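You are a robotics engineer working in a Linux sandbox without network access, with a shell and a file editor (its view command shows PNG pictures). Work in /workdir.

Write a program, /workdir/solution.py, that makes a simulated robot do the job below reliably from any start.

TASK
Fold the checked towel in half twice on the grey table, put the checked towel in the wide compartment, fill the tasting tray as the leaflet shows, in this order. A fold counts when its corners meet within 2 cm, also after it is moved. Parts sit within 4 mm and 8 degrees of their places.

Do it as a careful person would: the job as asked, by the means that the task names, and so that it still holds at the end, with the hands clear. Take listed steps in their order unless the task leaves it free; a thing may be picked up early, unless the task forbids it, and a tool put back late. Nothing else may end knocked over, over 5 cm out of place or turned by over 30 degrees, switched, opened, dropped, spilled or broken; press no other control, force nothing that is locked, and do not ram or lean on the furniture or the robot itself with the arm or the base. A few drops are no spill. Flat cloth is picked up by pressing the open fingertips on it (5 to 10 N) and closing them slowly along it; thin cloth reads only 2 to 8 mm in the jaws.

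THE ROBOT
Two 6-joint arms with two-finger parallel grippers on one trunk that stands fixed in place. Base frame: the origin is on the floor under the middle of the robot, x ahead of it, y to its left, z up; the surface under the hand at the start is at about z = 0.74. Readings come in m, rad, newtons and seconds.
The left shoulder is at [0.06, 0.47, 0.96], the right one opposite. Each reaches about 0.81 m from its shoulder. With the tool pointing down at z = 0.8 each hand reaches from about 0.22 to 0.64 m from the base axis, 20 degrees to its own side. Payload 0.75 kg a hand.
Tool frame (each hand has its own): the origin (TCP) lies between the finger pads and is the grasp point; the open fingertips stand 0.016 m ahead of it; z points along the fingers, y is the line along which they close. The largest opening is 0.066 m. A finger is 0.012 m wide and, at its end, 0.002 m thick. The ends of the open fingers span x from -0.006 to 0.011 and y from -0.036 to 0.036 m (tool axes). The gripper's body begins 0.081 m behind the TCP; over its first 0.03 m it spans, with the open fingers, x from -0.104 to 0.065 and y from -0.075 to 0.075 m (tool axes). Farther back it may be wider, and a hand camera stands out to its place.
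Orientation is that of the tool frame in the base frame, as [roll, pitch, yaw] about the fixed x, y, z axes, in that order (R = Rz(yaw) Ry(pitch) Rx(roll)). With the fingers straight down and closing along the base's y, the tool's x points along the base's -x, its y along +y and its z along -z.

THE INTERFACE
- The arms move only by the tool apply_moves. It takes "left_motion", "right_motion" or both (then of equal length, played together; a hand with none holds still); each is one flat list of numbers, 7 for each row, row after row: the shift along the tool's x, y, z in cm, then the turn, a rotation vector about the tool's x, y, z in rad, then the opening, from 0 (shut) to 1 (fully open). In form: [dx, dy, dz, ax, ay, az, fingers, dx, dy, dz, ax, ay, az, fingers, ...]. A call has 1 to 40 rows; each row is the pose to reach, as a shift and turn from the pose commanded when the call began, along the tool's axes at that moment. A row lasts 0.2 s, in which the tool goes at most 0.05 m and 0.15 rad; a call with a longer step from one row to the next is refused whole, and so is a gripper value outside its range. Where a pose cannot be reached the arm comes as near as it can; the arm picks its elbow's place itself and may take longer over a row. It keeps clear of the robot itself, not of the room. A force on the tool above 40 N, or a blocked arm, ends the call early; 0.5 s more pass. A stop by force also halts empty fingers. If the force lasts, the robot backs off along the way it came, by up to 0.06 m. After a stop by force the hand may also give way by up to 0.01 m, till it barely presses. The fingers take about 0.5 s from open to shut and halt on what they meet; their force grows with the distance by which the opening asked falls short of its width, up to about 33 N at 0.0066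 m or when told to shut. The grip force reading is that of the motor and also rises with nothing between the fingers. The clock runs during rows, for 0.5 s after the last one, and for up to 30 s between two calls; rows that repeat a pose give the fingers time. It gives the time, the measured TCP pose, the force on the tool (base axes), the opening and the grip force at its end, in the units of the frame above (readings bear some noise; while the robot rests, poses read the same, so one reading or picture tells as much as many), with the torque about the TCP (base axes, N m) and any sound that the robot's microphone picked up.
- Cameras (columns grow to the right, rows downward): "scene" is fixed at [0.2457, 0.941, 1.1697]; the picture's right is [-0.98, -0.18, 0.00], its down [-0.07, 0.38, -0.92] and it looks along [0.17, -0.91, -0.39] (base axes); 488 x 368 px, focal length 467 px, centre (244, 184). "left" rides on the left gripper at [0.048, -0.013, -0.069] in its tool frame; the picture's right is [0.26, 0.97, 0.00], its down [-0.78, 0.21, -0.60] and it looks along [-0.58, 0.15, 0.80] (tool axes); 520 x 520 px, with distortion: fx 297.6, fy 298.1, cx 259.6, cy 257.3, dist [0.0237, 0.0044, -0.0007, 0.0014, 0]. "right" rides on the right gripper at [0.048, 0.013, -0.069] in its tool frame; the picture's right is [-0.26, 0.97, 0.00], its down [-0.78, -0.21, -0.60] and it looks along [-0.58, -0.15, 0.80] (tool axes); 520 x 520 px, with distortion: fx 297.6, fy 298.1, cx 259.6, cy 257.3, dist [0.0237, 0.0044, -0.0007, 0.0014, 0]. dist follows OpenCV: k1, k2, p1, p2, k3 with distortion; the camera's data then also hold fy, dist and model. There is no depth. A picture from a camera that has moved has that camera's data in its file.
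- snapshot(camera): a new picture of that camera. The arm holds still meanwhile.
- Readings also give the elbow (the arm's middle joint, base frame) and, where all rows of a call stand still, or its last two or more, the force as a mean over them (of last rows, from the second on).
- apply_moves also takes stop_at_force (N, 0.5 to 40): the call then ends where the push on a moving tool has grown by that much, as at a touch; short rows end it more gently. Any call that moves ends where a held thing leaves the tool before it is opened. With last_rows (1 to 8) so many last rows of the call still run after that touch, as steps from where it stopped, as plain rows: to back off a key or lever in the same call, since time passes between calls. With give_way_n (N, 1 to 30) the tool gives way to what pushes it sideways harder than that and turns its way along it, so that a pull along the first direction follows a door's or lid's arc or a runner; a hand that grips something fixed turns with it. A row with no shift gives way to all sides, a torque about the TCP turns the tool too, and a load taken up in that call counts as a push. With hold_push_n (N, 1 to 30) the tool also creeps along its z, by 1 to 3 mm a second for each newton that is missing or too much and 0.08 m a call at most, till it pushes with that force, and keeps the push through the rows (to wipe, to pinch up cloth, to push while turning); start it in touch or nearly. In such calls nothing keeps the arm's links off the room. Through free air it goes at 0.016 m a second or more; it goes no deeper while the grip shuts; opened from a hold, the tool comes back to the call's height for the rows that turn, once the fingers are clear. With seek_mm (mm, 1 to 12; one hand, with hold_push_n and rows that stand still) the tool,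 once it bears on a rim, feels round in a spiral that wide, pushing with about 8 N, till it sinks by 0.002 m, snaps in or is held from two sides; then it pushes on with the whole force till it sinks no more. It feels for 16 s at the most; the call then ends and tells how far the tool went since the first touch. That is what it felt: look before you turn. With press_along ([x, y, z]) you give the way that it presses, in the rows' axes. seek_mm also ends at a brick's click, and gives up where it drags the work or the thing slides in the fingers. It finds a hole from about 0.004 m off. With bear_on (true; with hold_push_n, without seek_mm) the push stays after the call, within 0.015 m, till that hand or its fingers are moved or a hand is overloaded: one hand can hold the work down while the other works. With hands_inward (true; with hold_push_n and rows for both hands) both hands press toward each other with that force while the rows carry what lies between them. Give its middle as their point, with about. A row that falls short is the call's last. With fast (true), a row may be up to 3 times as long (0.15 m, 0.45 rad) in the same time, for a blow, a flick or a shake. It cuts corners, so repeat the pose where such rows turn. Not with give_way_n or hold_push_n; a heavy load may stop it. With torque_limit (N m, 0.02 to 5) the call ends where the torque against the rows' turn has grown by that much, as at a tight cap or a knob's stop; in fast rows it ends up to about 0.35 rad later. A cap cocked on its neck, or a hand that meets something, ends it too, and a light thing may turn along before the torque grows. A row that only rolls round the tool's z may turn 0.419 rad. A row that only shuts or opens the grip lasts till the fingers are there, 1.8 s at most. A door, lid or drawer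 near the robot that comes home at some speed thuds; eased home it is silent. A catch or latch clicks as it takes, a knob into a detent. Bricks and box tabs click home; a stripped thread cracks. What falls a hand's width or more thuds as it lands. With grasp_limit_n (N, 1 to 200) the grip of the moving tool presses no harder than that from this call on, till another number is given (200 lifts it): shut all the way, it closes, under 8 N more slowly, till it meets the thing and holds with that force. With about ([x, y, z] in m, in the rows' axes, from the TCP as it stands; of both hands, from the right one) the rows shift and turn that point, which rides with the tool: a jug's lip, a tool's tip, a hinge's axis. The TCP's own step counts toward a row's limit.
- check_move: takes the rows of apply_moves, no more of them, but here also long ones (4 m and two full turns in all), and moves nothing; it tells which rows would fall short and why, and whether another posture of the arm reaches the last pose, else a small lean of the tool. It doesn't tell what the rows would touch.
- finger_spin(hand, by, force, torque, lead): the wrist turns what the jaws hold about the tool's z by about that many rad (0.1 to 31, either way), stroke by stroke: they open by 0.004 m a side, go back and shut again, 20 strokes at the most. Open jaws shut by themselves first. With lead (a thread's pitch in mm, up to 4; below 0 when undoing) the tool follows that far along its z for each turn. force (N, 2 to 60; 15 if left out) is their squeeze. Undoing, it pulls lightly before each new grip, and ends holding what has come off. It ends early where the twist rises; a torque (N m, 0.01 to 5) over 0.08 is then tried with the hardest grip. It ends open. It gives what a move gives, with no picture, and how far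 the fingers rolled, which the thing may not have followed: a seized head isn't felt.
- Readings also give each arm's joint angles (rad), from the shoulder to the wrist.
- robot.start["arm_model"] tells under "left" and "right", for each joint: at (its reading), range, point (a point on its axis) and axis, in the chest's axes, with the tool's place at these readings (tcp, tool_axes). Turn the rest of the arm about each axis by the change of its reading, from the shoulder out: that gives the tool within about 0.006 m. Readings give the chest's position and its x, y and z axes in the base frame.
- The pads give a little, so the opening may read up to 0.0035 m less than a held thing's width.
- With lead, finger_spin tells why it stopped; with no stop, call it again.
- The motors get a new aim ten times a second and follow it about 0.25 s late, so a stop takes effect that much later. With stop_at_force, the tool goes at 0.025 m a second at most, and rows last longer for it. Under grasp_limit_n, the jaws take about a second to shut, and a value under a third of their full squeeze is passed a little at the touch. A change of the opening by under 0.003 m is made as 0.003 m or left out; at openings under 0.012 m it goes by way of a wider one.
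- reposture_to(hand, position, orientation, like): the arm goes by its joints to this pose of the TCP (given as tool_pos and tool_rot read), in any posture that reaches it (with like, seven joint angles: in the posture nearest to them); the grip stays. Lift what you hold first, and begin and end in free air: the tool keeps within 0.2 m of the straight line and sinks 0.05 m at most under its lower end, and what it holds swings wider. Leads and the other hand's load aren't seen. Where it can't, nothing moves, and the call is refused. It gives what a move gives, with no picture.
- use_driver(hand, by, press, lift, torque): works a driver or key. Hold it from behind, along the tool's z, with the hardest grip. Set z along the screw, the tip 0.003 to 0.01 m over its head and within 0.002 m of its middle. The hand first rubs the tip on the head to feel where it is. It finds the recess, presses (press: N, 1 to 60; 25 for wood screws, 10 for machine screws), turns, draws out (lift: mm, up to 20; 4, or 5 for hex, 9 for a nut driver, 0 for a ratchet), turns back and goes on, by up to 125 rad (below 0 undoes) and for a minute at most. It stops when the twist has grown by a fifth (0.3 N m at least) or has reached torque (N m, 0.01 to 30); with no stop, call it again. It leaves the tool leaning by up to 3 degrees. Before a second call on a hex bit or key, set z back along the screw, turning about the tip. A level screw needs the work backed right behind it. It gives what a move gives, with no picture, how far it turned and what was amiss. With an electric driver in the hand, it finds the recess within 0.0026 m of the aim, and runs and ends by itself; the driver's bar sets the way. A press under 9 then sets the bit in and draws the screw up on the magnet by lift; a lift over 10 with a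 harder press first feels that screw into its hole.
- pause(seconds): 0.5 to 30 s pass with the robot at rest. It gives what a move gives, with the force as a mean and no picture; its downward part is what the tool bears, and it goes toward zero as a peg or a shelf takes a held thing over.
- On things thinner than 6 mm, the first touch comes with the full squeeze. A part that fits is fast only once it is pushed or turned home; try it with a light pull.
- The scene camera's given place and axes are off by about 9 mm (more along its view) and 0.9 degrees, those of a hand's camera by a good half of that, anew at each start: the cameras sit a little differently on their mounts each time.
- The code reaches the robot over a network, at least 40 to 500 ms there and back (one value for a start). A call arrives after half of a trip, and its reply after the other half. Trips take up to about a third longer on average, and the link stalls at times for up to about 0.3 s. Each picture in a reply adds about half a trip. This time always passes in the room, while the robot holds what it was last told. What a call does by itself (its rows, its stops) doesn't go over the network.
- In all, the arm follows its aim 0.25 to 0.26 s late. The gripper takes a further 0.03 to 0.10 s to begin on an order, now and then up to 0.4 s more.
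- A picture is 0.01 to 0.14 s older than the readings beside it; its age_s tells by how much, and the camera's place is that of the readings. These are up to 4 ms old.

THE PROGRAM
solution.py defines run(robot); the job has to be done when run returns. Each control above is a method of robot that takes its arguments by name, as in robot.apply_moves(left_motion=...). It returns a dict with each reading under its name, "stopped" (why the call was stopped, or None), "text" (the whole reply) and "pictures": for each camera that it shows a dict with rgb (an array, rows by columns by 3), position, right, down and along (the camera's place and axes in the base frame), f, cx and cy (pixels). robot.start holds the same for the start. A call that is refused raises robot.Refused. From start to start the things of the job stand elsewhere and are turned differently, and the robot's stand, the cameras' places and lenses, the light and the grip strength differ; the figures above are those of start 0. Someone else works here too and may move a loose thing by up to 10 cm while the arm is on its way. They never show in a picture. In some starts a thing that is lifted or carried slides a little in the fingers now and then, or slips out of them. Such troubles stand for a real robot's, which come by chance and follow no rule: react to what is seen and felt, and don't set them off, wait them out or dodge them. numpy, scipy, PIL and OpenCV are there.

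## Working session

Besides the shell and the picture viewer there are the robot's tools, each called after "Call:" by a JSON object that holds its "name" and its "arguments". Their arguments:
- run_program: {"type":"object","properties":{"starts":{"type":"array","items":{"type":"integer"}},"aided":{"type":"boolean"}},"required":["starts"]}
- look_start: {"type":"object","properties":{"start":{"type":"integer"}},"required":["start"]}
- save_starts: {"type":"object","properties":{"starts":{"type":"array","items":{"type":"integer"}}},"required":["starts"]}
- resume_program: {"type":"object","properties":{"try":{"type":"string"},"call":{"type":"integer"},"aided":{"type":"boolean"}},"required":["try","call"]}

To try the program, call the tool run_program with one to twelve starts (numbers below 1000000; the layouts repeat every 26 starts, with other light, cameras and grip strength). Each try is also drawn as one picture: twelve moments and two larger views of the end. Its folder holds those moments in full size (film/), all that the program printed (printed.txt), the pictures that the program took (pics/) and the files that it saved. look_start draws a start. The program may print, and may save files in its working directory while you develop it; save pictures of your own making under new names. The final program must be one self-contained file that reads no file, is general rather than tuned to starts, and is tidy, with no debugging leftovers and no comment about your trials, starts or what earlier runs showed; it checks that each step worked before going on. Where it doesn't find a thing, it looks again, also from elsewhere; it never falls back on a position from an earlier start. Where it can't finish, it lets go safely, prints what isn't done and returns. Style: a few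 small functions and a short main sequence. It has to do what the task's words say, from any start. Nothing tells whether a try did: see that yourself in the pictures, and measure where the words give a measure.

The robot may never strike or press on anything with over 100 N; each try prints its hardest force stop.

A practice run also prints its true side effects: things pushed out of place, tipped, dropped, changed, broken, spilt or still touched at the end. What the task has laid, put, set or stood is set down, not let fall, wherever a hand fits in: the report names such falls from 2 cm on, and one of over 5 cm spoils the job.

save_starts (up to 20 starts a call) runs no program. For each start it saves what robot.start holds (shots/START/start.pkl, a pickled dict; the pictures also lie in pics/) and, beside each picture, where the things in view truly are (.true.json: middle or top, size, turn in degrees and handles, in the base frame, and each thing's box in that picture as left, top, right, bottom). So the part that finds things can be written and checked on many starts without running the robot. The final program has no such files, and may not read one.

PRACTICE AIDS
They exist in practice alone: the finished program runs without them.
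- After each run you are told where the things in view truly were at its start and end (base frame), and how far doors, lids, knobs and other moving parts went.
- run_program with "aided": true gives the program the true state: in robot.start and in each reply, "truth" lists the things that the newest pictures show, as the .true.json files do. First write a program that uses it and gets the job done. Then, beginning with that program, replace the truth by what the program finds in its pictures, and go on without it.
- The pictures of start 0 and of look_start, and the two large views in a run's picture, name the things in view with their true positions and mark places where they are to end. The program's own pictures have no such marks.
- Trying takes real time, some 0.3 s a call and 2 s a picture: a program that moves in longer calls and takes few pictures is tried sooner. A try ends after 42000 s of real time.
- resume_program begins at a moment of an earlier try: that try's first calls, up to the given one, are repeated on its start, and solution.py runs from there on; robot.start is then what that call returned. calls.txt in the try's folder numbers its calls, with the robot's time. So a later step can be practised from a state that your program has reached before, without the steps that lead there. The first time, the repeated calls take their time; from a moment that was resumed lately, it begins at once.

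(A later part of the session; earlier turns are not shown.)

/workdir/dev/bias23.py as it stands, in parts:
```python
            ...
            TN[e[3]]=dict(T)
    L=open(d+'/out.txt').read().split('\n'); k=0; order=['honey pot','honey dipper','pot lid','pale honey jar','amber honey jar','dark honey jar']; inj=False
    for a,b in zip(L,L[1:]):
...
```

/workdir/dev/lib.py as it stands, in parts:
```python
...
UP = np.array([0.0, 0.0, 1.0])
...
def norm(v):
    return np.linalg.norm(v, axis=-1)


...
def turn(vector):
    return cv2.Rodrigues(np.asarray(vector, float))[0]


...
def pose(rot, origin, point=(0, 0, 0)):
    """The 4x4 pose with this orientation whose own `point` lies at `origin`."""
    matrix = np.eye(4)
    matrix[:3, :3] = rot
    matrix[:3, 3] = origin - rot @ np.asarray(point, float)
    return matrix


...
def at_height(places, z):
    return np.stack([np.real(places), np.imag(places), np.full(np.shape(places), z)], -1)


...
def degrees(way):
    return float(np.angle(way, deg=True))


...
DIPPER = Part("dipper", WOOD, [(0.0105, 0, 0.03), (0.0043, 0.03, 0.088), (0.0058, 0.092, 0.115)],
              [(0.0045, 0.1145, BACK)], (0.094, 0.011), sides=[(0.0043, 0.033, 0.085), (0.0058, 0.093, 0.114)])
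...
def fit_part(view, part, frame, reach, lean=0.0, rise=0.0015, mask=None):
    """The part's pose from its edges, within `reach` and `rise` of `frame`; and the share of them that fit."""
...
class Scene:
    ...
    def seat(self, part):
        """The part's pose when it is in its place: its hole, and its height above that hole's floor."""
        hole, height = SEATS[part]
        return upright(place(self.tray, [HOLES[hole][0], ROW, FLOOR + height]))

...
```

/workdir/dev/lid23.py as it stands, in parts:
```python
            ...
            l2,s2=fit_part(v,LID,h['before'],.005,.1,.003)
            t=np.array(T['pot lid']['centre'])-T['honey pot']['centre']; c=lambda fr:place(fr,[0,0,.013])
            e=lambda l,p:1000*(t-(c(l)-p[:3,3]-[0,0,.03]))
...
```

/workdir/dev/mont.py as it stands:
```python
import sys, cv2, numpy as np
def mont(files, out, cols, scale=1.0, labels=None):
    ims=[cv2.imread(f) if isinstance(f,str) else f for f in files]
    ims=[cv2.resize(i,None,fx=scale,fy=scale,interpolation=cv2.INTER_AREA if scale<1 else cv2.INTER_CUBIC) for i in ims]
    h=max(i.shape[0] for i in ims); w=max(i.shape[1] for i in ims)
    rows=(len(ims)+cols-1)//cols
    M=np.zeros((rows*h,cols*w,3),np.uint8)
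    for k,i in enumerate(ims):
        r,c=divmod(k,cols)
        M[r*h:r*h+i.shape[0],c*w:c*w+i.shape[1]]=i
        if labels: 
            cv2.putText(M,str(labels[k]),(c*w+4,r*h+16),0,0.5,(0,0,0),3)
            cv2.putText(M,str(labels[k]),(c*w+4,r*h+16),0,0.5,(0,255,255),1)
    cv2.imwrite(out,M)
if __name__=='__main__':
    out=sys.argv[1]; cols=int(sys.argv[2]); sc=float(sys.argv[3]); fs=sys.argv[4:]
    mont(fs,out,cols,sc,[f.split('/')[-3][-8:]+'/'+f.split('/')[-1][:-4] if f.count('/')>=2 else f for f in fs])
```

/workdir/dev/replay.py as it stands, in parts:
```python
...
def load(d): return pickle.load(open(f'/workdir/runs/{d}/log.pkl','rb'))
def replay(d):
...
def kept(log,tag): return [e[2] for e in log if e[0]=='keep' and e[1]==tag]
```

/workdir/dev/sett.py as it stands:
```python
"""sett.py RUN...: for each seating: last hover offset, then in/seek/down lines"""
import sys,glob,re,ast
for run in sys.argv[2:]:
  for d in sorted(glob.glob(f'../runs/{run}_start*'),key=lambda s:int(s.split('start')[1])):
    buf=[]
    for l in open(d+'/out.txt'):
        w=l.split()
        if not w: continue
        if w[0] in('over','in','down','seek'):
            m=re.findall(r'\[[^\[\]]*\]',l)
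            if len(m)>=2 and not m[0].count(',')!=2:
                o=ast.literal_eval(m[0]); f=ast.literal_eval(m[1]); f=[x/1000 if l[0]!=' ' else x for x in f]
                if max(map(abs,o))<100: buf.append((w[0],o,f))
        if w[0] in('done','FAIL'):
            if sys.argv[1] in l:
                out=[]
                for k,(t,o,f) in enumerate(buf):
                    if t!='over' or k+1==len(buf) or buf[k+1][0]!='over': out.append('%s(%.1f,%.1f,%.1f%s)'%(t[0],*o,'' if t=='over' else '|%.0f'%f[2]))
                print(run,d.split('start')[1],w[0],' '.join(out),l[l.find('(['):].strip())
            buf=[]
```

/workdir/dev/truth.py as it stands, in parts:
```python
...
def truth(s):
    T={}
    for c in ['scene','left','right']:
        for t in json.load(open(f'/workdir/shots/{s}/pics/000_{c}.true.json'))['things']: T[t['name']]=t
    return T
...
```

```bash
cd /workdir/dev; python3 - <<'E'
import pickle,glob,numpy as np
from lib import *
for run in('023','030'):
  for d in sorted(glob.glob(f'../runs/{run}_start*'),key=lambda s:int(s.split('start')[1])):
    log=pickle.load(open(d+'/log.pkl','rb')); o=[]
    for e in log:
        if e[0]=='keep' and e[1]=='fit':
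            f=e[2]
            if f['tag']=='sight' and f['part'] in('pot','dipper'): o.append('%s%.2f(%.0f)'%(f['part'][0],f['share'],1e3*norm((f['after']-f['before'])[:2,3])))
            if f['tag']=='seated': o.append('S%s%.2f'%(f['part'][0].upper() if 'jar' not in f['part'] else 'j',f['share']))
            if f['tag']=='leaning': o.append('lean%.2f'%f['share'])
    print(run,d.split('start')[1],' '.join(o))
E
sed -n '/done dipper 166/,/done lid 251/p' ../runs/030_start15/out.txt | grep -v "^over" | sed 's/top 0.*//' | cut -c1-160; python3 sett.py pot 030; python3 sett.py dipper 030 | grep -v "^030 10"
```

```text
023 3 SP0.77 p0.58(3) p0.96(0) SD0.69 d0.67(2) SL0.67 Sj0.84 Sj0.74 Sj0.77
023 5 SP0.76 p0.65(2) p0.90(1) SD0.67 d0.64(1) d0.67(2) SL0.70 Sj0.79 Sj0.74 Sj0.82
023 6 SP0.87 p0.73(3) p0.36(2) SD0.89 d0.70(1) d0.67(1) SL0.68 Sj0.87 Sj0.66 Sj0.90
023 7 SP0.76 p0.68(2) p0.92(0) SD0.71 d0.67(2) SL0.66 Sj0.82 Sj0.76 Sj0.85
023 9 SP0.84 p0.80(1) p0.72(0) SD0.67 d0.78(3) SL0.61 Sj0.89 Sj0.84 Sj0.85
023 10 SP0.84 p0.70(2) p0.38(4) SD0.81 d0.72(3) SL0.69 Sj0.85 Sj0.61 Sj0.84
023 11 SP0.75 p0.58(2) p0.38(4) SD0.62 d0.64(2) SL0.67
023 12 SP0.82 p0.73(1) p0.96(1) SD0.70 d0.67(1) SL0.64 Sj0.85 Sj0.71 Sj0.84
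023 13 SP0.82 p0.76(3) p0.53(2) SD0.52 d0.33(3) SD0.27 lean0.89 p0.75(2) p0.75(1) SD0.20 lean0.53 p0.74(3) p0.49(3) SD0.38 lean0.73 SD0.56 lean0.78 SD0.42 lean0.76 SD0.56 d0.42(2) SD0.47 lean0.82 SD0.60 d0.45(3)
023 16 SP0.80 p0.70(2) p0.59(2) SD0.70 d0.64(0) d0.64(1) d0.64(1) d0.62(1) d0.68(1) SL0.65 Sj0.81 Sj0.69 Sj0.87
023 17 SP0.86 p0.83(1) p0.53(5) SD0.40 lean0.65 SD0.40 lean0.60 SD0.42 lean0.67 SD0.49 lean0.73 SD0.40 lean0.62 SD0.53 d0.18(2) SD0.33 lean0.62 SD0.49 lean0.73
023 19 SP0.87 p0.79(3) p0.94(1) SD0.93 d0.80(4) SL0.68 Sj0.71 Sj0.90 Sj0.73
030 3 SP0.74 p0.63(2) p0.79(1) SD0.76 d0.67(3) SL0.65 Sj0.87 Sj0.76 Sj0.85
030 4 SP0.81 p0.83(2) p0.95(1) SD0.71 d0.64(2) SL0.62 Sj0.84 Sj0.69 Sj0.77
030 9 
030 10 SP0.82 p0.78(1) p0.39(8) SD0.93 d0.63(3) d0.31(2) SD0.58 d0.29(3) SD0.49 lean0.98 p0.68(2) p0.50(6) SD0.93 d0.69(2) d0.36(4) SD0.51 d0.33(3) SD0.64 d0.44(2) SD0.64 d0.45(1)
030 11 SP0.80 p0.71(1) p0.93(0) SD0.88 d0.65(2) SL0.63 Sj0.87 Sj0.81 Sj0.66
030 13 SP0.77 p0.71(1) p0.73(1) SD0.91 d0.64(3) SL0.57 Sj0.92 Sj0.84 Sj0.82
030 14 SP0.79 p0.75(1) p0.94(0) SD0.95 d0.69(3) SL0.67 Sj0.87 Sj0.65 Sj0.87
030 15 SP0.71 p0.73(1) p0.74(1) SD0.66 d0.60(3) SL0.45 lean0.59 d0.62(2) SL0.57 Sj0.79 Sj0.61 Sj0.82
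030 18 SP0.82 p0.78(1) p0.84(1) SD0.96 d0.95(1) SL0.62 Sj0.84 Sj0.77 Sj0.89
030 19 SP0.83 p0.80(2) p0.52(3) p0.78(3) p0.44(3) SD0.98 d0.84(1) SL0.70 Sj0.85 Sj0.71 Sj0.74
030 20 SP0.83 p0.82(2) p0.83(0) SD0.70 d0.59(2) SL0.65 Sj0.87 Sj0.61 Sj0.82
030 22 SP0.80 p0.79(2) p0.55(1) SD0.70 d0.64(2) SL0.53 Sj0.85 Sj0.65 Sj0.81
done dipper 166 254.1 ([515.0, -256.0, 811.0], 0)
   close l 168 d [-2.8, -0.6, 0.7] lean [-0.0, -0.0] 0.66
   close l 170 d [-0.1, -0.0, -0.0] lean [-0.0, 0.0] 0.72
   shut 172 0.0251 21.7 [-3.5, 2.8, 1.8]
   set 175 [1.8, 0.6, 1.8] [-5.6, 8.5, 5.8]
   close r 180 d [-1.2, -0.5, 1.2] lean [-0.0, 0.0] 0.74
   close r 182 d [-0.2, -0.2, -0.5] lean [-0.0, 0.0] 0.72
   shut 185 0.0238 21.6 [0.4, -0.4, 1.2]
   held r 188 d [1.3, -1.4, 0.6] lean [-0.2, 1.2] 0.72
   sight r 188 d [-3.0, -0.3, 0.5] lean [0.1, -0.4] 0.60
in 300.9 n 200 [0.0, 0.7, -9.5] [600.0, 1600.0, 2900.0] 
down 309.5 n 212 [0.5, -0.4, 1.3] [-1200.0, 400.0, 6900.0] 
   seated r 215 d [-1.0, -0.4, 4.9] lean [-0.3, 0.3] 0.45
   leaning r 215 d [1.1, -0.6, 3.4] lean [-3.1, 0.2] 0.59
FAIL the lid does not sit in its place 216 313.0 ([517.0, -256.0, 814.0], 0)
   close r 220 d [2.7, 0.5, -1.7] lean [-5.5, -1.1] 0.66
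   close r 222 d [0.1, 0.5, -1.0] lean [-4.9, -2.3] 0.48
   shut 224 0.0251 22.1 [-5.3, -2.7, 0.8]
   held r 227 d [-2.8, -0.1, 0.8] lean [4.6, -0.3] 0.69
   sight r 227 d [-2.2, -0.4, 0.4] lean [0.0, -0.2] 0.62
in 336.4 n 235 [-0.5, -1.7, -11.0] [1500.0, 600.0, 2300.0] 
down 345.1 n 247 [-0.8, -0.1, 2.0] [-1800.0, -1100.0, 8500.0] 
   seated r 250 d [-1.5, -1.1, 3.6] lean [0.0, 0.4] 0.57
done lid 251 348.3 ([516.0, -256.0, 814.0], 0)
030 3 done d(-1.3,0.2,0.8|1) o(-1.9,-0.5,3.6) i(-0.7,-1.5,-8.7|3) d(-0.3,-1.2,0.1|6) ([566.0, -257.0, 778.0], 0)
030 4 done d(0.2,1.8,0.8|1) o(-0.4,-0.4,4.6) i(-1.6,-1.5,-9.1|3) d(-0.5,-0.7,0.9|8) ([515.0, -256.0, 778.0], 0)
030 10 done d(0.4,1.6,0.4|1) o(-0.3,-0.2,6.1) i(-0.7,-1.1,-8.5|2) d(-0.2,-0.7,1.1|7) ([516.0, -256.0, 778.0], 0)
030 11 done d(-0.1,1.4,2.7|1) o(-0.9,-0.8,4.5) i(0.3,-0.1,-7.5|2) d(1.3,0.2,0.6|5) ([517.0, -255.0, 778.0], 0)
030 13 done d(0.7,1.4,4.0|1) o(-0.8,-0.5,6.2) i(-1.6,-0.9,-4.3|6) d(2.3,-1.5,3.1|5) d(2.5,-1.6,3.0|7) d(2.2,-1.5,2.9|9) ([565.0, -256.0, 778.0], 0)
030 14 done d(-1.0,1.2,2.0|1) o(-0.6,-1.3,2.8) i(-1.6,1.4,-8.6|2) d(-0.9,1.8,0.2|4) ([565.0, -254.0, 778.0], 0)
030 15 done d(-1.4,1.3,1.5|1) o(-1.0,-0.5,2.6) i(-0.5,-0.6,-8.0|2) d(-0.3,-1.0,0.3|7) ([516.0, -256.0, 778.0], 0)
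030 18 FAIL d(0.7,1.3,2.8|1) o(-2.0,-3.0,2.9) i(3.0,1.3,-1.3|10) s(-2.2,2.2,-7.7|4) d(-0.3,2.2,6.7|7) d(-0.3,2.2,6.7|9) d(-0.3,2.3,6.6|12) ([515.0, -253.0, 786.0], 10)
030 18 done o(-1.0,-0.7,4.7) i(-1.2,-0.1,-8.5|3) d(2.0,0.1,2.1|4) ([517.0, -255.0, 778.0], 0)
030 19 done d(0.1,-0.3,-0.1|1) o(-0.7,-0.6,4.9) i(-1.1,-1.0,-7.2|1) d(-0.9,-1.3,0.3|5) ([615.0, -256.0, 778.0], 0)
030 20 FAIL d(0.1,0.9,0.1|1) ([423.0, -25.0, 770.0], 0)
030 20 done o(-1.1,-1.2,2.6) i(-0.2,-1.5,-8.2|2) d(0.2,-1.3,0.6|7) ([516.0, -256.0, 778.0], 0)
030 22 FAIL d(-0.3,1.8,2.0|1) ([424.0, -66.0, 770.0], 0)
030 22 done o(1.9,0.5,3.2) i(-2.2,-0.7,-8.0|2) d(-1.6,-0.4,0.8|5) ([515.0, -256.0, 778.0], 0)
030 3 done o(-0.5,0.5,5.5) d(0.9,-0.9,2.3|6) ([565.0, -257.0, 811.0], 0)
030 4 done o(-1.4,-0.6,6.4) d(2.7,0.4,1.6|7) ([516.0, -256.0, 810.0], 0)
030 11 done o(0.4,-1.2,4.7) d(1.8,0.3,2.3|7) ([516.0, -255.0, 811.0], 0)
030 13 done o(-1.0,-0.5,5.1) d(1.6,0.1,2.0|7) ([564.0, -256.0, 811.0], 0)
030 14 done o(-1.4,0.0,4.3) d(0.7,1.0,3.2|8) d(2.2,1.0,3.1|10) d(2.7,1.2,3.1|11) ([565.0, -254.0, 811.0], 0)
030 15 done o(-0.5,-1.0,5.1) d(1.4,-0.4,1.5|8) ([515.0, -256.0, 811.0], 0)
030 18 done o(-0.5,-0.8,2.8) d(1.8,0.8,3.6|6) d(3.6,0.9,3.7|8) d(3.6,0.9,3.7|10) ([519.0, -255.0, 811.0], 1)
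030 19 FAIL o(-1.8,-1.3,3.9) d(6.9,0.6,10.4|11) d(2.5,0.2,10.0|3) d(3.6,1.4,10.0|14) ([620.0, -258.0, 819.0], 1)
030 19 done o(-0.5,-1.4,3.1) d(0.7,0.9,1.5|6) ([617.0, -257.0, 811.0], 0)
030 20 done o(-0.9,-0.7,6.1) d(1.3,1.1,1.0|8) ([515.0, -257.0, 810.0], 0)
030 22 done o(-2.0,-0.8,2.0) d(1.1,0.5,-1.4|4) ([515.0, -255.0, 811.0], 0)
```

```bash
cd /workdir/dev; cat replay.py; cat > insp.py <<'E'
from replay import *
import glob,sys,time
N={'pot':'honey pot','lid':'pot lid','dipper':'honey dipper'}
for run in ('023','030'):
  for d in sorted(glob.glob(f'../runs/{run}_start*'),key=lambda s:int(s.split('start')[1])):
    log,arms,views=replay(d.split('/')[-1]); V={v.n:v for v in views}; o=[]
    for f in kept(log,'fit'):
        if f['tag']=='seated' and f['part']=='dipper':
            v=V[f['n']]; part=DIPPER; seat=f['before']
            leans=[pose(turn(at_height(a*1j**(k/2),0)),seat[:3,3]+.004*UP) for k in range(8) for a in (.3,)]
            fr,sh=max((fit_part(v,part,l,.008,.08,.004) for l in leans),key=lambda p:p[1])
            t=v.truth['honey dipper']
            o.append('%.2f/%.2f(%.0f) T%d'%(f['share'],sh,np.degrees(np.arccos(fr[2,2])),t['tilt']))
    print(run,d.split('start')[1],' | '.join(o))
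E
python3 insp.py
```

```text
import pickle, numpy as np, lib
from lib import *
class Rb: pass
def load(d): return pickle.load(open(f'/workdir/runs/{d}/log.pkl','rb'))
def replay(d):
    log=load(d); r=Rb(); r.start=log[0][1]
    arms={n:Arm(r,n,[]) for n in('left','right')}; views=[]
    for e in log[1:]:
        if e[0]=='keep':
            if e[1]=='calib':
                for n,(o,m) in e[2].items(): arms[n].offsets,arms[n].remount=o,m
                for v in views: v.update()
        elif e[0]=='snapshot':
            n=e[1]['camera']
            if n in arms:
                v=View(e[2]['pictures'][n],arms[n]); v.truth={t['name']:t for t in e[2].get('truth',[])}; v.n=e[3]; views.append(v)
        elif 'time' in e[2]:
            for a in arms.values(): a.read(e[2])
    return log,arms,views
def kept(log,tag): return [e[2] for e in log if e[0]=='keep' and e[1]==tag]
023 3 0.69/0.58(17) T0
023 5 0.67/0.62(15) T0
023 6 0.89/0.60(17) T0
023 7 0.71/0.71(18) T0
023 9 0.67/0.69(18) T0
023 10 0.81/0.60(17) T0
023 11 0.62/0.77(18) T0
023 12 0.70/0.69(16) T0
023 13 0.52/0.78(15) T2 | 0.27/0.89(16) T2 | 0.20/0.53(17) T35 | 0.38/0.73(19) T41 | 0.56/0.78(18) T41 | 0.42/0.76(19) T41 | 0.56/0.71(18) T41 | 0.47/0.82(19) T41 | 0.60/0.84(18) T41
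023 16 0.70/0.49(17) T0
023 17 0.40/0.65(19) T6 | 0.40/0.60(15) T6 | 0.42/0.67(18) T6 | 0.49/0.73(17) T16 | 0.40/0.62(18) T16 | 0.53/0.80(17) T16 | 0.33/0.62(17) T16 | 0.49/0.73(17) T16
023 19 0.93/0.73(17) T0
030 3 0.76/0.87(16) T0
030 4 0.71/0.69(16) T0
030 9 
030 10 0.93/0.69(19) T0 | 0.58/0.84(19) T33 | 0.49/0.98(20) T33 | 0.93/0.59(18) T1 | 0.51/0.60(18) T33 | 0.64/0.71(16) T33 | 0.64/0.69(16) T33
030 11 0.88/0.59(17) T0
030 13 0.91/0.62(19) T0
030 14 0.95/0.67(17) T0
030 15 0.66/0.73(17) T0
030 18 0.96/0.65(17) T1
030 19 0.98/0.66(17) T0
030 20 0.70/0.69(16) T0
030 22 0.70/0.53(18) T0
```

```bash
cd /workdir/dev; python3 ft2.py 029 030; for s in 3 9; do sed -n '1,/^fold2/p' ../runs/030_start$s/out.txt | cut -c1-220; done; cat ft2.py
```

```text
3 12
gauge (-0.0026-0.0029j)
   pressed 22 [5.0, -2.0, 2.0] [3.5, 2.5, 0.9]
   pinch 23 [6.8, -2.6, 2.2] [4.6, 5.5, 1.0] [0.002, 0.0032]
fold1 59.2 n 28 top 0.756 open 0.53 gaps | [[463, -175, 741], [472, -169, 743], [470, 233, 743], [464, 228, 741]]
  see 1 (-2+2j) -2 1.45
   pressed 35 [1.2, -0.0, 0.1]
   pinch 36 [5.0, -0.8, 2.3] [0.0025]
   AGAIN 36 the fingers missed a layer of the towel
  see 1 -2j -2 1.21
   pressed 46 [1.7, 0.2, 0.0]
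   pinch 47 [5.1, -0.7, 2.3] [0.0041]
top 104.5 n 50 top 0.928 open 0.32 gaps | [[439, -188, 849], [412, -240, 875], [465, 9, 743], [459, 5, 741]]
  see 2 (2+5j) -4 1.4
   hang 50 [90.0, 26.4] -5.0 0.6665922403335571
down 112.7 n 55 [-1.3, 0.2, 0.8] top 0.787 open 0.27 gaps | [[440, -75, 745], [435, -85, 781], [465, 10, 743], [459, 5, 741]]
  see 0 (9+66j) -2 0.44
fold2 121.3 n 62 top 0.776 open 0.28 gaps | [[439, -72, 748], [467, 1, 744], [465, 9, 743], [459, 5, 741]]
9 12
gauge (0.0031+0.0025j)
   pressed 22 [0.7, 1.9, 2.4] [4.1, 2.1, 1.8]
   pinch 23 [2.6, 1.9, 2.2] [6.4, 2.7, 1.7] [0.0034, 0.0024]
fold1 62.7 n 28 top 0.756 open 0.55 gaps | [[464, -177, 741], [474, -171, 743], [477, 232, 742], [472, 225, 741]]
  see 1 (-0-1j) -3 1.44
   pressed 35 [0.3, 0.5, 0.3]
   pinch 36 [4.0, -2.8, 2.0] [0.0027]
   AGAIN 36 the fingers missed a layer of the towel
  see 1 (32-3j) -3 0.47
   AGAIN 42 the towel does not lie flat after the first fold
  see 1 (37-0j) -1 0.48
   AGAIN 45 the towel does not lie flat after the first fold
import sys,glob,pickle,re,numpy as np, lib
from lib import *
class R:
    def __init__(s,st): s.start=st
T=[]
for run in sys.argv[1:]:
  for d in sorted(glob.glob(f'../runs/{run}_start*'),key=lambda d:int(d.split('start')[1])):
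    log=pickle.load(open(d+'/log.pkl','rb'))
    arms=both_arms(R(log[0][1])); right=arms[1]; K={}; seq=[]; wt=None
    for e in log[1:]:
        if e[0]=='keep':
            K.setdefault(e[1],e[2])
            if e[1]=='calib': right.offsets,right.remount=e[2]['right']
            if e[1]=='top': wt=right.width; break
            continue
        if 'right_tool_pos' in e[2]: right.read(e[2])
        if 'fold1' in K and e[0]=='apply_moves': seq.append((e,right.tool.copy(),right.width,right.force.copy(),np.array(e[2]['right_moment'])))
    ks=[k for k,q in enumerate(seq) if q[0][1].get('hold_push_n')]; k=ks[0]
    z=lambda q:1e3*(place(q[1],[TIP+[0,q[2]/2,0],TIP-[0,q[2]/2,0]])[:,2].min()-TABLE)
    roll=lambda q:np.degrees(np.arcsin(q[1][2,1]))
    T.append((wt if len(ks)==1 else seq[k+1][2],'%s %2s n%d wt %.1f w %.1f | z %4.1f %4.1f %4.1f rise %4.1f| Fz %5.1f %5.1f %5.1f %5.1f | roll %.1f %.1f %.1f | Mx %.2f %.2f %.2f %s x %.2f'%(run,d.split('start')[1],len(ks),1e3*wt,1e3*seq[k+1][2],*[z(q) for q in seq[k-1:k+2]],z(seq[k+1])-z(seq[k]),*[q[3][2] for q in seq[k-2:k+2]],*[roll(q) for q in seq[k-1:k+2]],*[q[4][0] for q in seq[k-2:k+1]],(seq[k+1][0][2]['stopped'] or '')[:6],seq[k][1][0,3])))
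for _,s in sorted(T): print(s)Traceback (most recent call last):
  File "/workdir/dev/ft2.py", line 21, in <module>
    T.append((wt if len(ks)==1 else seq[k+1][2],'%s %2s n%d wt %.1f w %.1f | z %4.1f %4.1f %4.1f rise %4.1f| Fz %5.1f %5.1f %5.1f %5.1f | roll %.1f %.1f %.1f | Mx %.2f %.2f %.2f %s x %.2f'%(run,d.split('start')[1],len(ks),1e3*wt,1e3*seq[k+1][2],*[z(q) for q in seq[k-1:k+2]],z(seq[k+1])-z(seq[k]),*[q[3][2] for q in seq[k-2:k+2]],*[roll(q) for q in seq[k-1:k+2]],*[q[4][0] for q in seq[k-2:k+1]],(seq[k+1][0][2]['stopped'] or '')[:6],seq[k][1][0,3])))
                                                                                                                                                                                                                              ~~~^~~
TypeError: unsupported operand type(s) for *: 'float' and 'NoneType'
```

```bash
cd /workdir/dev; sed -i 's/wt=None/wt=0/' ft2.py; python3 ft2.py 025 026 027 028 029 030 | cut -c1-150
```

```text
030  9 n1 wt 0.0 w 2.7 | z  1.3  1.0  2.2 rise  1.2| Fz   2.2   3.4   9.9  10.2 | roll 2.6 2.7 14.7 | Mx -0.12 -0.19 -0.23  x 0.40
025  2 n1 wt 1.9 w 1.9 | z  1.6  1.3  3.1 rise  1.8| Fz   3.7   3.2   6.9   4.0 | roll 2.4 2.4 14.8 | Mx -0.15 -0.19 -0.09  x 0.34
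027  2 n1 wt 2.2 w 4.5 | z  1.5  1.0  5.1 rise  4.1| Fz   3.1   3.5   8.5  10.0 | roll 3.2 3.4 15.3 | Mx -0.20 -0.19 -0.21  x 0.35
027  6 n1 wt 2.2 w 6.2 | z  2.1  2.1  4.0 rise  1.9| Fz   2.2   5.7   9.0   7.0 | roll 2.5 2.5 15.0 | Mx 0.05 -0.34 -0.36  x 0.45
027  7 n3 wt 2.4 w 2.4 | z  0.9  0.7  3.0 rise  2.2| Fz   2.7   2.6   6.1   4.2 | roll 2.2 2.2 14.5 | Mx -0.12 -0.11 -0.09  x 0.34
030  3 n2 wt 3.6 w 2.5 | z  1.5  0.9  2.4 rise  1.6| Fz   3.3   3.3  10.6   8.9 | roll 2.5 2.6 15.4 | Mx -0.11 -0.19 -0.32  x 0.39
027 24 n1 wt 2.7 w 7.0 | z  1.3  0.6  2.2 rise  1.6| Fz   2.9   3.7   6.2   9.2 | roll 3.5 3.6 14.4 | Mx -0.20 -0.19 -0.15  x 0.35
027 12 n1 wt 2.8 w 3.7 | z  0.9 -0.3  1.7 rise  2.0| Fz   3.3   3.0   5.8   7.8 | roll 2.4 2.5 14.7 | Mx -0.24 -0.12 -0.10  x 0.34
025  1 n1 wt 3.2 w 6.7 | z  2.7  2.7  3.0 rise  0.3| Fz   3.2   7.7   8.3  12.5 | roll 2.9 2.9 15.2 | Mx -0.14 -0.24 -0.22  x 0.34
026 12 n1 wt 3.2 w 3.2 | z  1.6  0.4  2.3 rise  1.9| Fz   2.7   3.3   8.1   6.9 | roll 2.2 2.3 14.5 | Mx -0.17 -0.15 -0.22  x 0.35
026  7 n1 wt 3.3 w 3.3 | z  1.6 -0.0  1.4 rise  1.4| Fz   3.0   3.0   5.5   4.9 | roll 2.7 2.7 14.9 | Mx 0.03 -0.12 -0.20  x 0.34
026 21 n1 wt 3.3 w 5.0 | z  2.4  2.3  3.0 rise  0.7| Fz   3.0   6.9   8.3   6.7 | roll 2.8 2.8 15.2 | Mx -0.08 -0.31 -0.25  x 0.40
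027 23 n1 wt 3.7 w 25.8 | z  1.5  1.5  1.9 rise  0.4| Fz   3.1   7.9  10.1   1.5 | roll 3.2 3.2 3.9 | Mx -0.18 -0.41 -0.48 stoppe x 0.34
025 25 n1 wt 3.8 w 3.8 | z  2.3  0.7  1.9 rise  1.1| Fz   3.3   2.9   9.4   9.6 | roll 2.2 2.5 14.6 | Mx -0.21 -0.16 -0.22  x 0.45
026  8 n1 wt 3.8 w 4.1 | z  2.5 -0.0  0.9 rise  0.9| Fz   2.3   4.2   8.9   6.9 | roll 2.2 2.2 14.2 | Mx -0.18 -0.23 -0.19  x 0.35
027 25 n1 wt 3.8 w 4.3 | z  1.3  1.2  2.5 rise  1.3| Fz  -4.7   9.2   8.6  10.0 | roll 2.5 2.5 14.3 | Mx -0.06 -0.51 -0.41  x 0.44
028 25 n1 wt 3.8 w 4.1 | z  5.0  1.7  2.9 rise  1.2| Fz   3.3   3.0  15.6  10.6 | roll 2.7 2.5 14.5 | Mx -0.09 -0.09 -0.54  x 0.45
026  0 n1 wt 3.9 w 4.1 | z  2.5  1.3  2.3 rise  0.9| Fz   3.3   4.1   6.9   7.3 | roll 2.7 2.6 14.6 | Mx -0.13 -0.16 -0.26  x 0.34
025  3 n1 wt 4.0 w 4.1 | z  2.4  2.3  3.7 rise  1.4| Fz   3.3   5.7  10.5   8.0 | roll 2.6 2.6 15.4 | Mx -0.01 -0.29 -0.41  x 0.39
025 10 n1 wt 4.0 w 4.2 | z  2.6  1.4  2.1 rise  0.7| Fz   3.0   2.2   7.0   6.5 | roll 2.7 2.7 14.2 | Mx -0.06 0.09 -0.12  x 0.36
025  4 n1 wt 4.1 w 4.8 | z  1.4  0.9  1.8 rise  0.9| Fz   1.2   2.1   6.4   8.9 | roll 2.6 2.6 14.2 | Mx 0.09 -0.10 -0.12  x 0.34
027  0 n1 wt 4.1 w 4.4 | z  2.4  1.4  2.6 rise  1.2| Fz   3.1   3.3   7.8   7.3 | roll 2.6 2.6 15.2 | Mx -0.16 -0.09 -0.20  x 0.33
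028  8 n1 wt 4.1 w 4.3 | z  2.3  0.1  0.8 rise  0.7| Fz   3.0   3.8   9.0   6.4 | roll 2.5 2.6 14.3 | Mx -0.23 -0.22 -0.36  x 0.35
025 17 n1 wt 4.2 w 4.2 | z  2.3  1.8  2.4 rise  0.7| Fz   2.4   4.2   5.0   7.5 | roll 2.9 2.9 14.1 | Mx -0.17 -0.16 0.03  x 0.40
026 11 n2 wt 8.3 w 4.2 | z  2.0  2.0  2.5 rise  0.6| Fz   1.7   6.8   9.4   8.6 | roll 2.4 2.4 14.3 | Mx -0.15 -0.28 -0.39  x 0.35
027 22 n1 wt 4.2 w 4.3 | z  3.3  1.8  3.1 rise  1.3| Fz   1.7   2.3   5.3   6.1 | roll 2.4 2.4 14.5 | Mx 0.09 -0.19 -0.10  x 0.34
028  7 n1 wt 4.2 w 4.2 | z  1.1  0.0  1.1 rise  1.0| Fz   2.2   2.9   7.6   4.3 | roll 2.6 2.7 14.6 | Mx -0.14 -0.19 -0.20  x 0.34
029 17 n1 wt 4.2 w 4.4 | z  2.7  2.6  3.6 rise  1.0| Fz   2.2   7.3  11.6  10.7 | roll 2.7 2.8 15.0 | Mx -0.08 -0.24 -0.31  x 0.40
030 11 n1 wt 4.2 w 25.6 | z  1.5  1.4  1.6 rise  0.2| Fz   2.5   7.3  11.5   1.7 | roll 2.3 2.4 3.4 | Mx -0.10 -0.32 -0.35 stoppe x 0.35
030 13 n1 wt 4.2 w 4.6 | z  3.3  3.3  3.9 rise  0.6| Fz   3.0  10.7  14.8   9.0 | roll 2.4 2.4 14.4 | Mx -0.15 -0.42 -0.56  x 0.40
025  5 n1 wt 4.3 w 21.2 | z  2.1  2.1  3.1 rise  1.0| Fz   3.0   5.1   8.2   2.6 | roll 2.6 2.6 8.0 | Mx -0.15 -0.18 -0.20 stoppe x 0.41
025  6 n1 wt 4.3 w 4.5 | z  1.6  1.5  1.8 rise  0.3| Fz   2.4   5.3   8.7   6.9 | roll 2.6 2.6 14.7 | Mx -0.16 -0.22 -0.30  x 0.45
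026 25 n1 wt 4.3 w 4.6 | z  1.6  1.6  2.5 rise  0.8| Fz  -4.1   9.3   8.5   7.8 | roll 2.4 2.4 14.1 | Mx 0.03 -0.45 -0.21  x 0.44
027 14 n1 wt 4.3 w 4.3 | z  2.1  2.0  2.6 rise  0.5| Fz   2.9   5.0   6.9   6.2 | roll 2.6 2.5 14.3 | Mx -0.06 -0.17 -0.20  x 0.40
028  1 n1 wt 4.3 w 4.5 | z  2.1  2.0  2.9 rise  0.9| Fz   2.2   8.8  14.3  10.9 | roll 2.2 2.2 14.5 | Mx 0.17 -0.43 -0.59  x 0.34
028  6 n1 wt 4.3 w 4.5 | z  2.3  1.3  2.1 rise  0.9| Fz   2.2   3.4  12.2   8.8 | roll 2.5 2.6 14.7 | Mx 0.10 -0.18 -0.41  x 0.45
028 24 n1 wt 4.3 w 4.3 | z  1.9  0.6  1.7 rise  1.1| Fz   2.5   2.7   8.9   8.4 | roll 2.3 2.3 14.3 | Mx -0.11 -0.17 -0.23  x 0.35
029  1 n1 wt 4.3 w 4.7 | z  2.9  2.8  3.5 rise  0.7| Fz   2.4   8.0  11.4  11.1 | roll 2.7 2.7 15.1 | Mx 0.05 -0.41 -0.36  x 0.34
029 25 n1 wt 4.3 w 4.6 | z  1.6  1.2  2.1 rise  0.9| Fz   2.5   2.9  13.7  11.6 | roll 2.3 2.3 14.2 | Mx -0.04 -0.14 -0.51  x 0.44
030 10 n1 wt 4.3 w 4.5 | z  3.4  1.2  2.2 rise  1.0| Fz   2.6   2.1   9.2   7.2 | roll 2.4 2.5 14.1 | Mx 0.00 -0.18 -0.25  x 0.35
030 14 n1 wt 4.3 w 4.3 | z  2.6  1.9  2.6 rise  0.7| Fz   2.8   3.4  10.1   7.9 | roll 2.4 2.5 14.5 | Mx -0.11 -0.14 -0.29  x 0.40
025  0 n1 wt 4.4 w 4.6 | z  3.2  1.3  2.1 rise  0.8| Fz   2.6   3.6   6.3   7.3 | roll 3.3 3.3 15.3 | Mx -0.16 -0.12 -0.16  x 0.33
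025 20 n1 wt 4.5 w 4.5 | z  2.3  2.0  3.1 rise  1.1| Fz   2.8   3.7   7.8   8.3 | roll 2.6 2.7 14.4 | Mx -0.14 -0.20 -0.24  x 0.35
028  2 n1 wt 4.5 w 4.6 | z  1.3  0.6  1.1 rise  0.6| Fz   4.2   3.3   9.0   5.2 | roll 2.2 2.2 14.8 | Mx -0.23 -0.24 -0.30  x 0.34
028 16 n1 wt 4.5 w 4.8 | z  1.8  1.0  2.0 rise  1.0| Fz   3.6   2.6   7.7   8.5 | roll 2.6 2.7 14.8 | Mx -0.15 -0.13 -0.38  x 0.34
029  2 n1 wt 4.5 w 4.5 | z  1.5  1.2  1.9 rise  0.6| Fz   2.4   2.8   8.5   5.5 | roll 2.1 2.0 15.0 | Mx -0.22 -0.17 -0.19  x 0.34
029  6 n1 wt 4.5 w 4.6 | z  2.4  1.4  2.0 rise  0.7| Fz   2.9   2.7  12.6   8.3 | roll 2.7 2.7 14.9 | Mx -0.16 -0.17 -0.41  x 0.45
029 16 n1 wt 4.5 w 4.5 | z  1.1  1.0  2.1 rise  1.2| Fz   2.9   4.1   8.0   7.5 | roll 2.1 2.1 14.5 | Mx -0.16 -0.13 -0.11  x 0.35
030 20 n1 wt 4.5 w 7.0 | z  0.8  0.7  1.7 rise  1.0| Fz   3.2   7.7  13.6  22.9 | roll 2.1 2.1 13.2 | Mx -0.16 -0.23 -0.45  x 0.35
026 15 n1 wt 4.6 w 6.6 | z  1.3  1.3  1.7 rise  0.4| Fz   3.3   5.5   7.9  13.5 | roll 2.2 2.2 13.8 | Mx -0.19 -0.22 -0.19  x 0.34
028 12 n1 wt 4.6 w 4.6 | z  1.3  0.6  1.6 rise  1.0| Fz   2.6   3.5   9.6   5.2 | roll 2.5 2.5 15.0 | Mx -0.20 -0.17 -0.27  x 0.35
029 12 n1 wt 4.6 w 4.8 | z  0.7  0.6  1.3 rise  0.8| Fz   3.0   5.7  10.5  11.9 | roll 2.6 2.6 14.5 | Mx -0.20 -0.30 -0.39  x 0.35
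029 23 n1 wt 4.6 w 6.2 | z  1.4  1.3  2.2 rise  0.9| Fz   3.5   5.8  11.4  13.3 | roll 2.4 2.4 14.8 | Mx -0.17 -0.32 -0.35  x 0.34
029 24 n1 wt 4.6 w 4.9 | z  0.8  0.8  1.7 rise  0.9| Fz   3.0   4.6   8.7   5.4 | roll 2.3 2.3 14.5 | Mx -0.10 -0.19 -0.25  x 0.35
026 18 n1 wt 4.7 w 5.0 | z  1.8  1.7  2.6 rise  0.9| Fz   2.0   2.7   6.8   6.4 | roll 2.2 2.2 14.1 | Mx -0.09 -0.16 -0.05  x 0.35
025  9 n1 wt 4.8 w 6.1 | z  1.5  1.3  1.8 rise  0.5| Fz   3.1   3.6   6.5   4.2 | roll 2.7 2.8 14.6 | Mx -0.18 -0.14 -0.04  x 0.40
028 23 n1 wt 4.8 w 5.1 | z  1.1  1.0  1.8 rise  0.8| Fz   3.0   4.3  10.6   9.5 | roll 2.7 2.6 15.0 | Mx -0.12 -0.15 -0.31  x 0.34
030  4 n1 wt 4.8 w 5.6 | z  1.4  1.2  2.2 rise  1.1| Fz   1.7   6.0  10.8   1.3 | roll 2.8 2.8 11.8 | Mx -0.11 -0.27 -0.47 stoppe x 0.34
029  8 n1 wt 4.9 w 4.9 | z  3.4 -0.0  0.6 rise  0.6| Fz   3.3   3.6   9.2   9.1 | roll 2.3 2.2 14.3 | Mx -0.12 -0.13 -0.27  x 0.35
026 14 n1 wt 5.0 w 5.0 | z  1.7  1.7  2.0 rise  0.3| Fz   2.6   6.6   9.9  12.2 | roll 2.6 2.6 13.8 | Mx -0.05 -0.32 -0.48  x 0.40
026 22 n1 wt 5.0 w 5.0 | z  1.6  1.6  2.3 rise  0.8| Fz   2.8   4.1   6.6   4.4 | roll 2.1 2.0 14.4 | Mx -0.16 -0.15 -0.09  x 0.34
027  5 n1 wt 5.0 w 5.4 | z  2.2  2.2  2.7 rise  0.5| Fz  -5.9   9.2   8.5   7.5 | roll 2.5 2.5 13.9 | Mx 0.09 -0.35 -0.22  x 0.41
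028  5 n1 wt 5.0 w 26.6 | z  2.6  2.5  2.4 rise -0.1| Fz   2.4   9.5  16.0   0.4 | roll 2.6 2.7 3.6 | Mx -0.07 -0.45 -0.52 stoppe x 0.41
028 21 n1 wt 5.0 w 6.1 | z  1.6  1.2  1.4 rise  0.2| Fz   2.0   2.5  10.4  14.9 | roll 2.4 2.5 14.2 | Mx -0.02 -0.17 -0.36  x 0.39
029 21 n1 wt 5.0 w 16.1 | z  2.2  2.2  2.8 rise  0.6| Fz   3.0   9.4  12.5   1.8 | roll 2.4 2.4 5.3 | Mx -0.16 -0.42 -0.55 stoppe x 0.39
030 15 n1 wt 5.0 w 5.6 | z  1.6  1.2  1.9 rise  0.7| Fz   3.4   4.3   7.8   4.5 | roll 2.4 2.4 14.7 | Mx -0.13 -0.17 -0.21  x 0.34
029  7 n1 wt 5.1 w 5.4 | z  1.3  0.8  1.5 rise  0.7| Fz   3.5   3.1   7.3   5.8 | roll 2.3 2.3 15.0 | Mx -0.14 -0.16 -0.18  x 0.34
030 19 n1 wt 6.0 w 6.2 | z  0.7  0.5  1.1 rise  0.6| Fz   2.2   3.6   9.5  15.6 | roll 2.6 2.4 14.0 | Mx -0.15 -0.16 -0.20  x 0.44
030 22 n1 wt 6.0 w 23.8 | z  2.0  2.0  2.2 rise  0.2| Fz   2.5   6.4  12.8  -1.0 | roll 2.5 2.5 4.1 | Mx -0.02 -0.43 -0.59 stoppe x 0.34
027 21 n1 wt 6.1 w 6.5 | z  3.3  2.2  2.8 rise  0.6| Fz   1.8   2.6   4.7   7.9 | roll 2.7 2.7 14.7 | Mx -0.11 -0.21 -0.13  x 0.39
030 18 n1 wt 6.1 w 21.6 | z  1.9  1.8  2.5 rise  0.7| Fz   1.4   6.7  12.4   2.4 | roll 2.5 2.5 4.2 | Mx 0.16 -0.32 -0.57 stoppe x 0.35
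026 16 n2 wt 3.0 w 6.3 | z  4.5 -0.2  0.6 rise  0.8| Fz  -5.7   3.5  12.5  13.2 | roll 2.7 2.7 14.7 | Mx -0.15 -0.16 -0.36  x 0.34
```

```bash
cd /workdir/dev; python3 - <<'E'
import pickle,cv2,numpy as np
from mont import mont
ims=[];names=[]
for s in (3,9):
  log=pickle.load(open(f'../runs/030_start{s}/log.pkl','rb'))
  for e in log[1:]:
    if e[0]=='snapshot' and 29<=e[3]<=50 and e[1]['camera']!='scene':
        cam=e[1]['camera']; im=e[2]['pictures'][cam]['rgb'][::-1,::-1,::-1]
        t=[t for t in e[2].get('truth',[]) if 'towel' in t['name']]
        print(s,e[3],cam,t and (np.array(t[0]['own_corners'])*1000).astype(int).tolist(),t and t[0]['top_z'])
        if cam=='right' or e[3]>47: ims.append(im); names.append(f'{s} {e[3]} {cam}')
mont(ims,'m.png',3,1,names)
E
```

```text
3 30 left [[463, -175, 741], [472, -169, 743], [470, 233, 743], [464, 228, 741]] 0.756
3 31 right [[463, -175, 741], [472, -169, 743], [470, 233, 743], [464, 228, 741]] 0.756
3 41 left [[449, -148, 741], [468, -161, 741], [470, 231, 743], [464, 226, 741]] 0.759
3 42 right [[449, -148, 741], [468, -161, 741], [470, 231, 743], [464, 226, 741]] 0.759
3 49 left [[439, -187, 849], [411, -239, 875], [465, 9, 743], [459, 5, 741]] 0.928
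9 30 left [[464, -177, 741], [474, -171, 743], [477, 232, 742], [472, 225, 741]] 0.756
9 31 right [[464, -177, 741], [474, -171, 743], [477, 232, 742], [472, 225, 741]] 0.756
9 41 left [[440, -170, 743], [444, -169, 742], [476, 227, 742], [471, 221, 741]] 0.768
9 42 right [[440, -170, 743], [444, -169, 742], [476, 227, 742], [471, 221, 741]] 0.768
9 44 left [[440, -170, 743], [444, -169, 742], [476, 227, 742], [471, 221, 741]] 0.768
9 45 right [[440, -170, 743], [444, -169, 742], [476, 227, 742], [471, 221, 741]] 0.768
```

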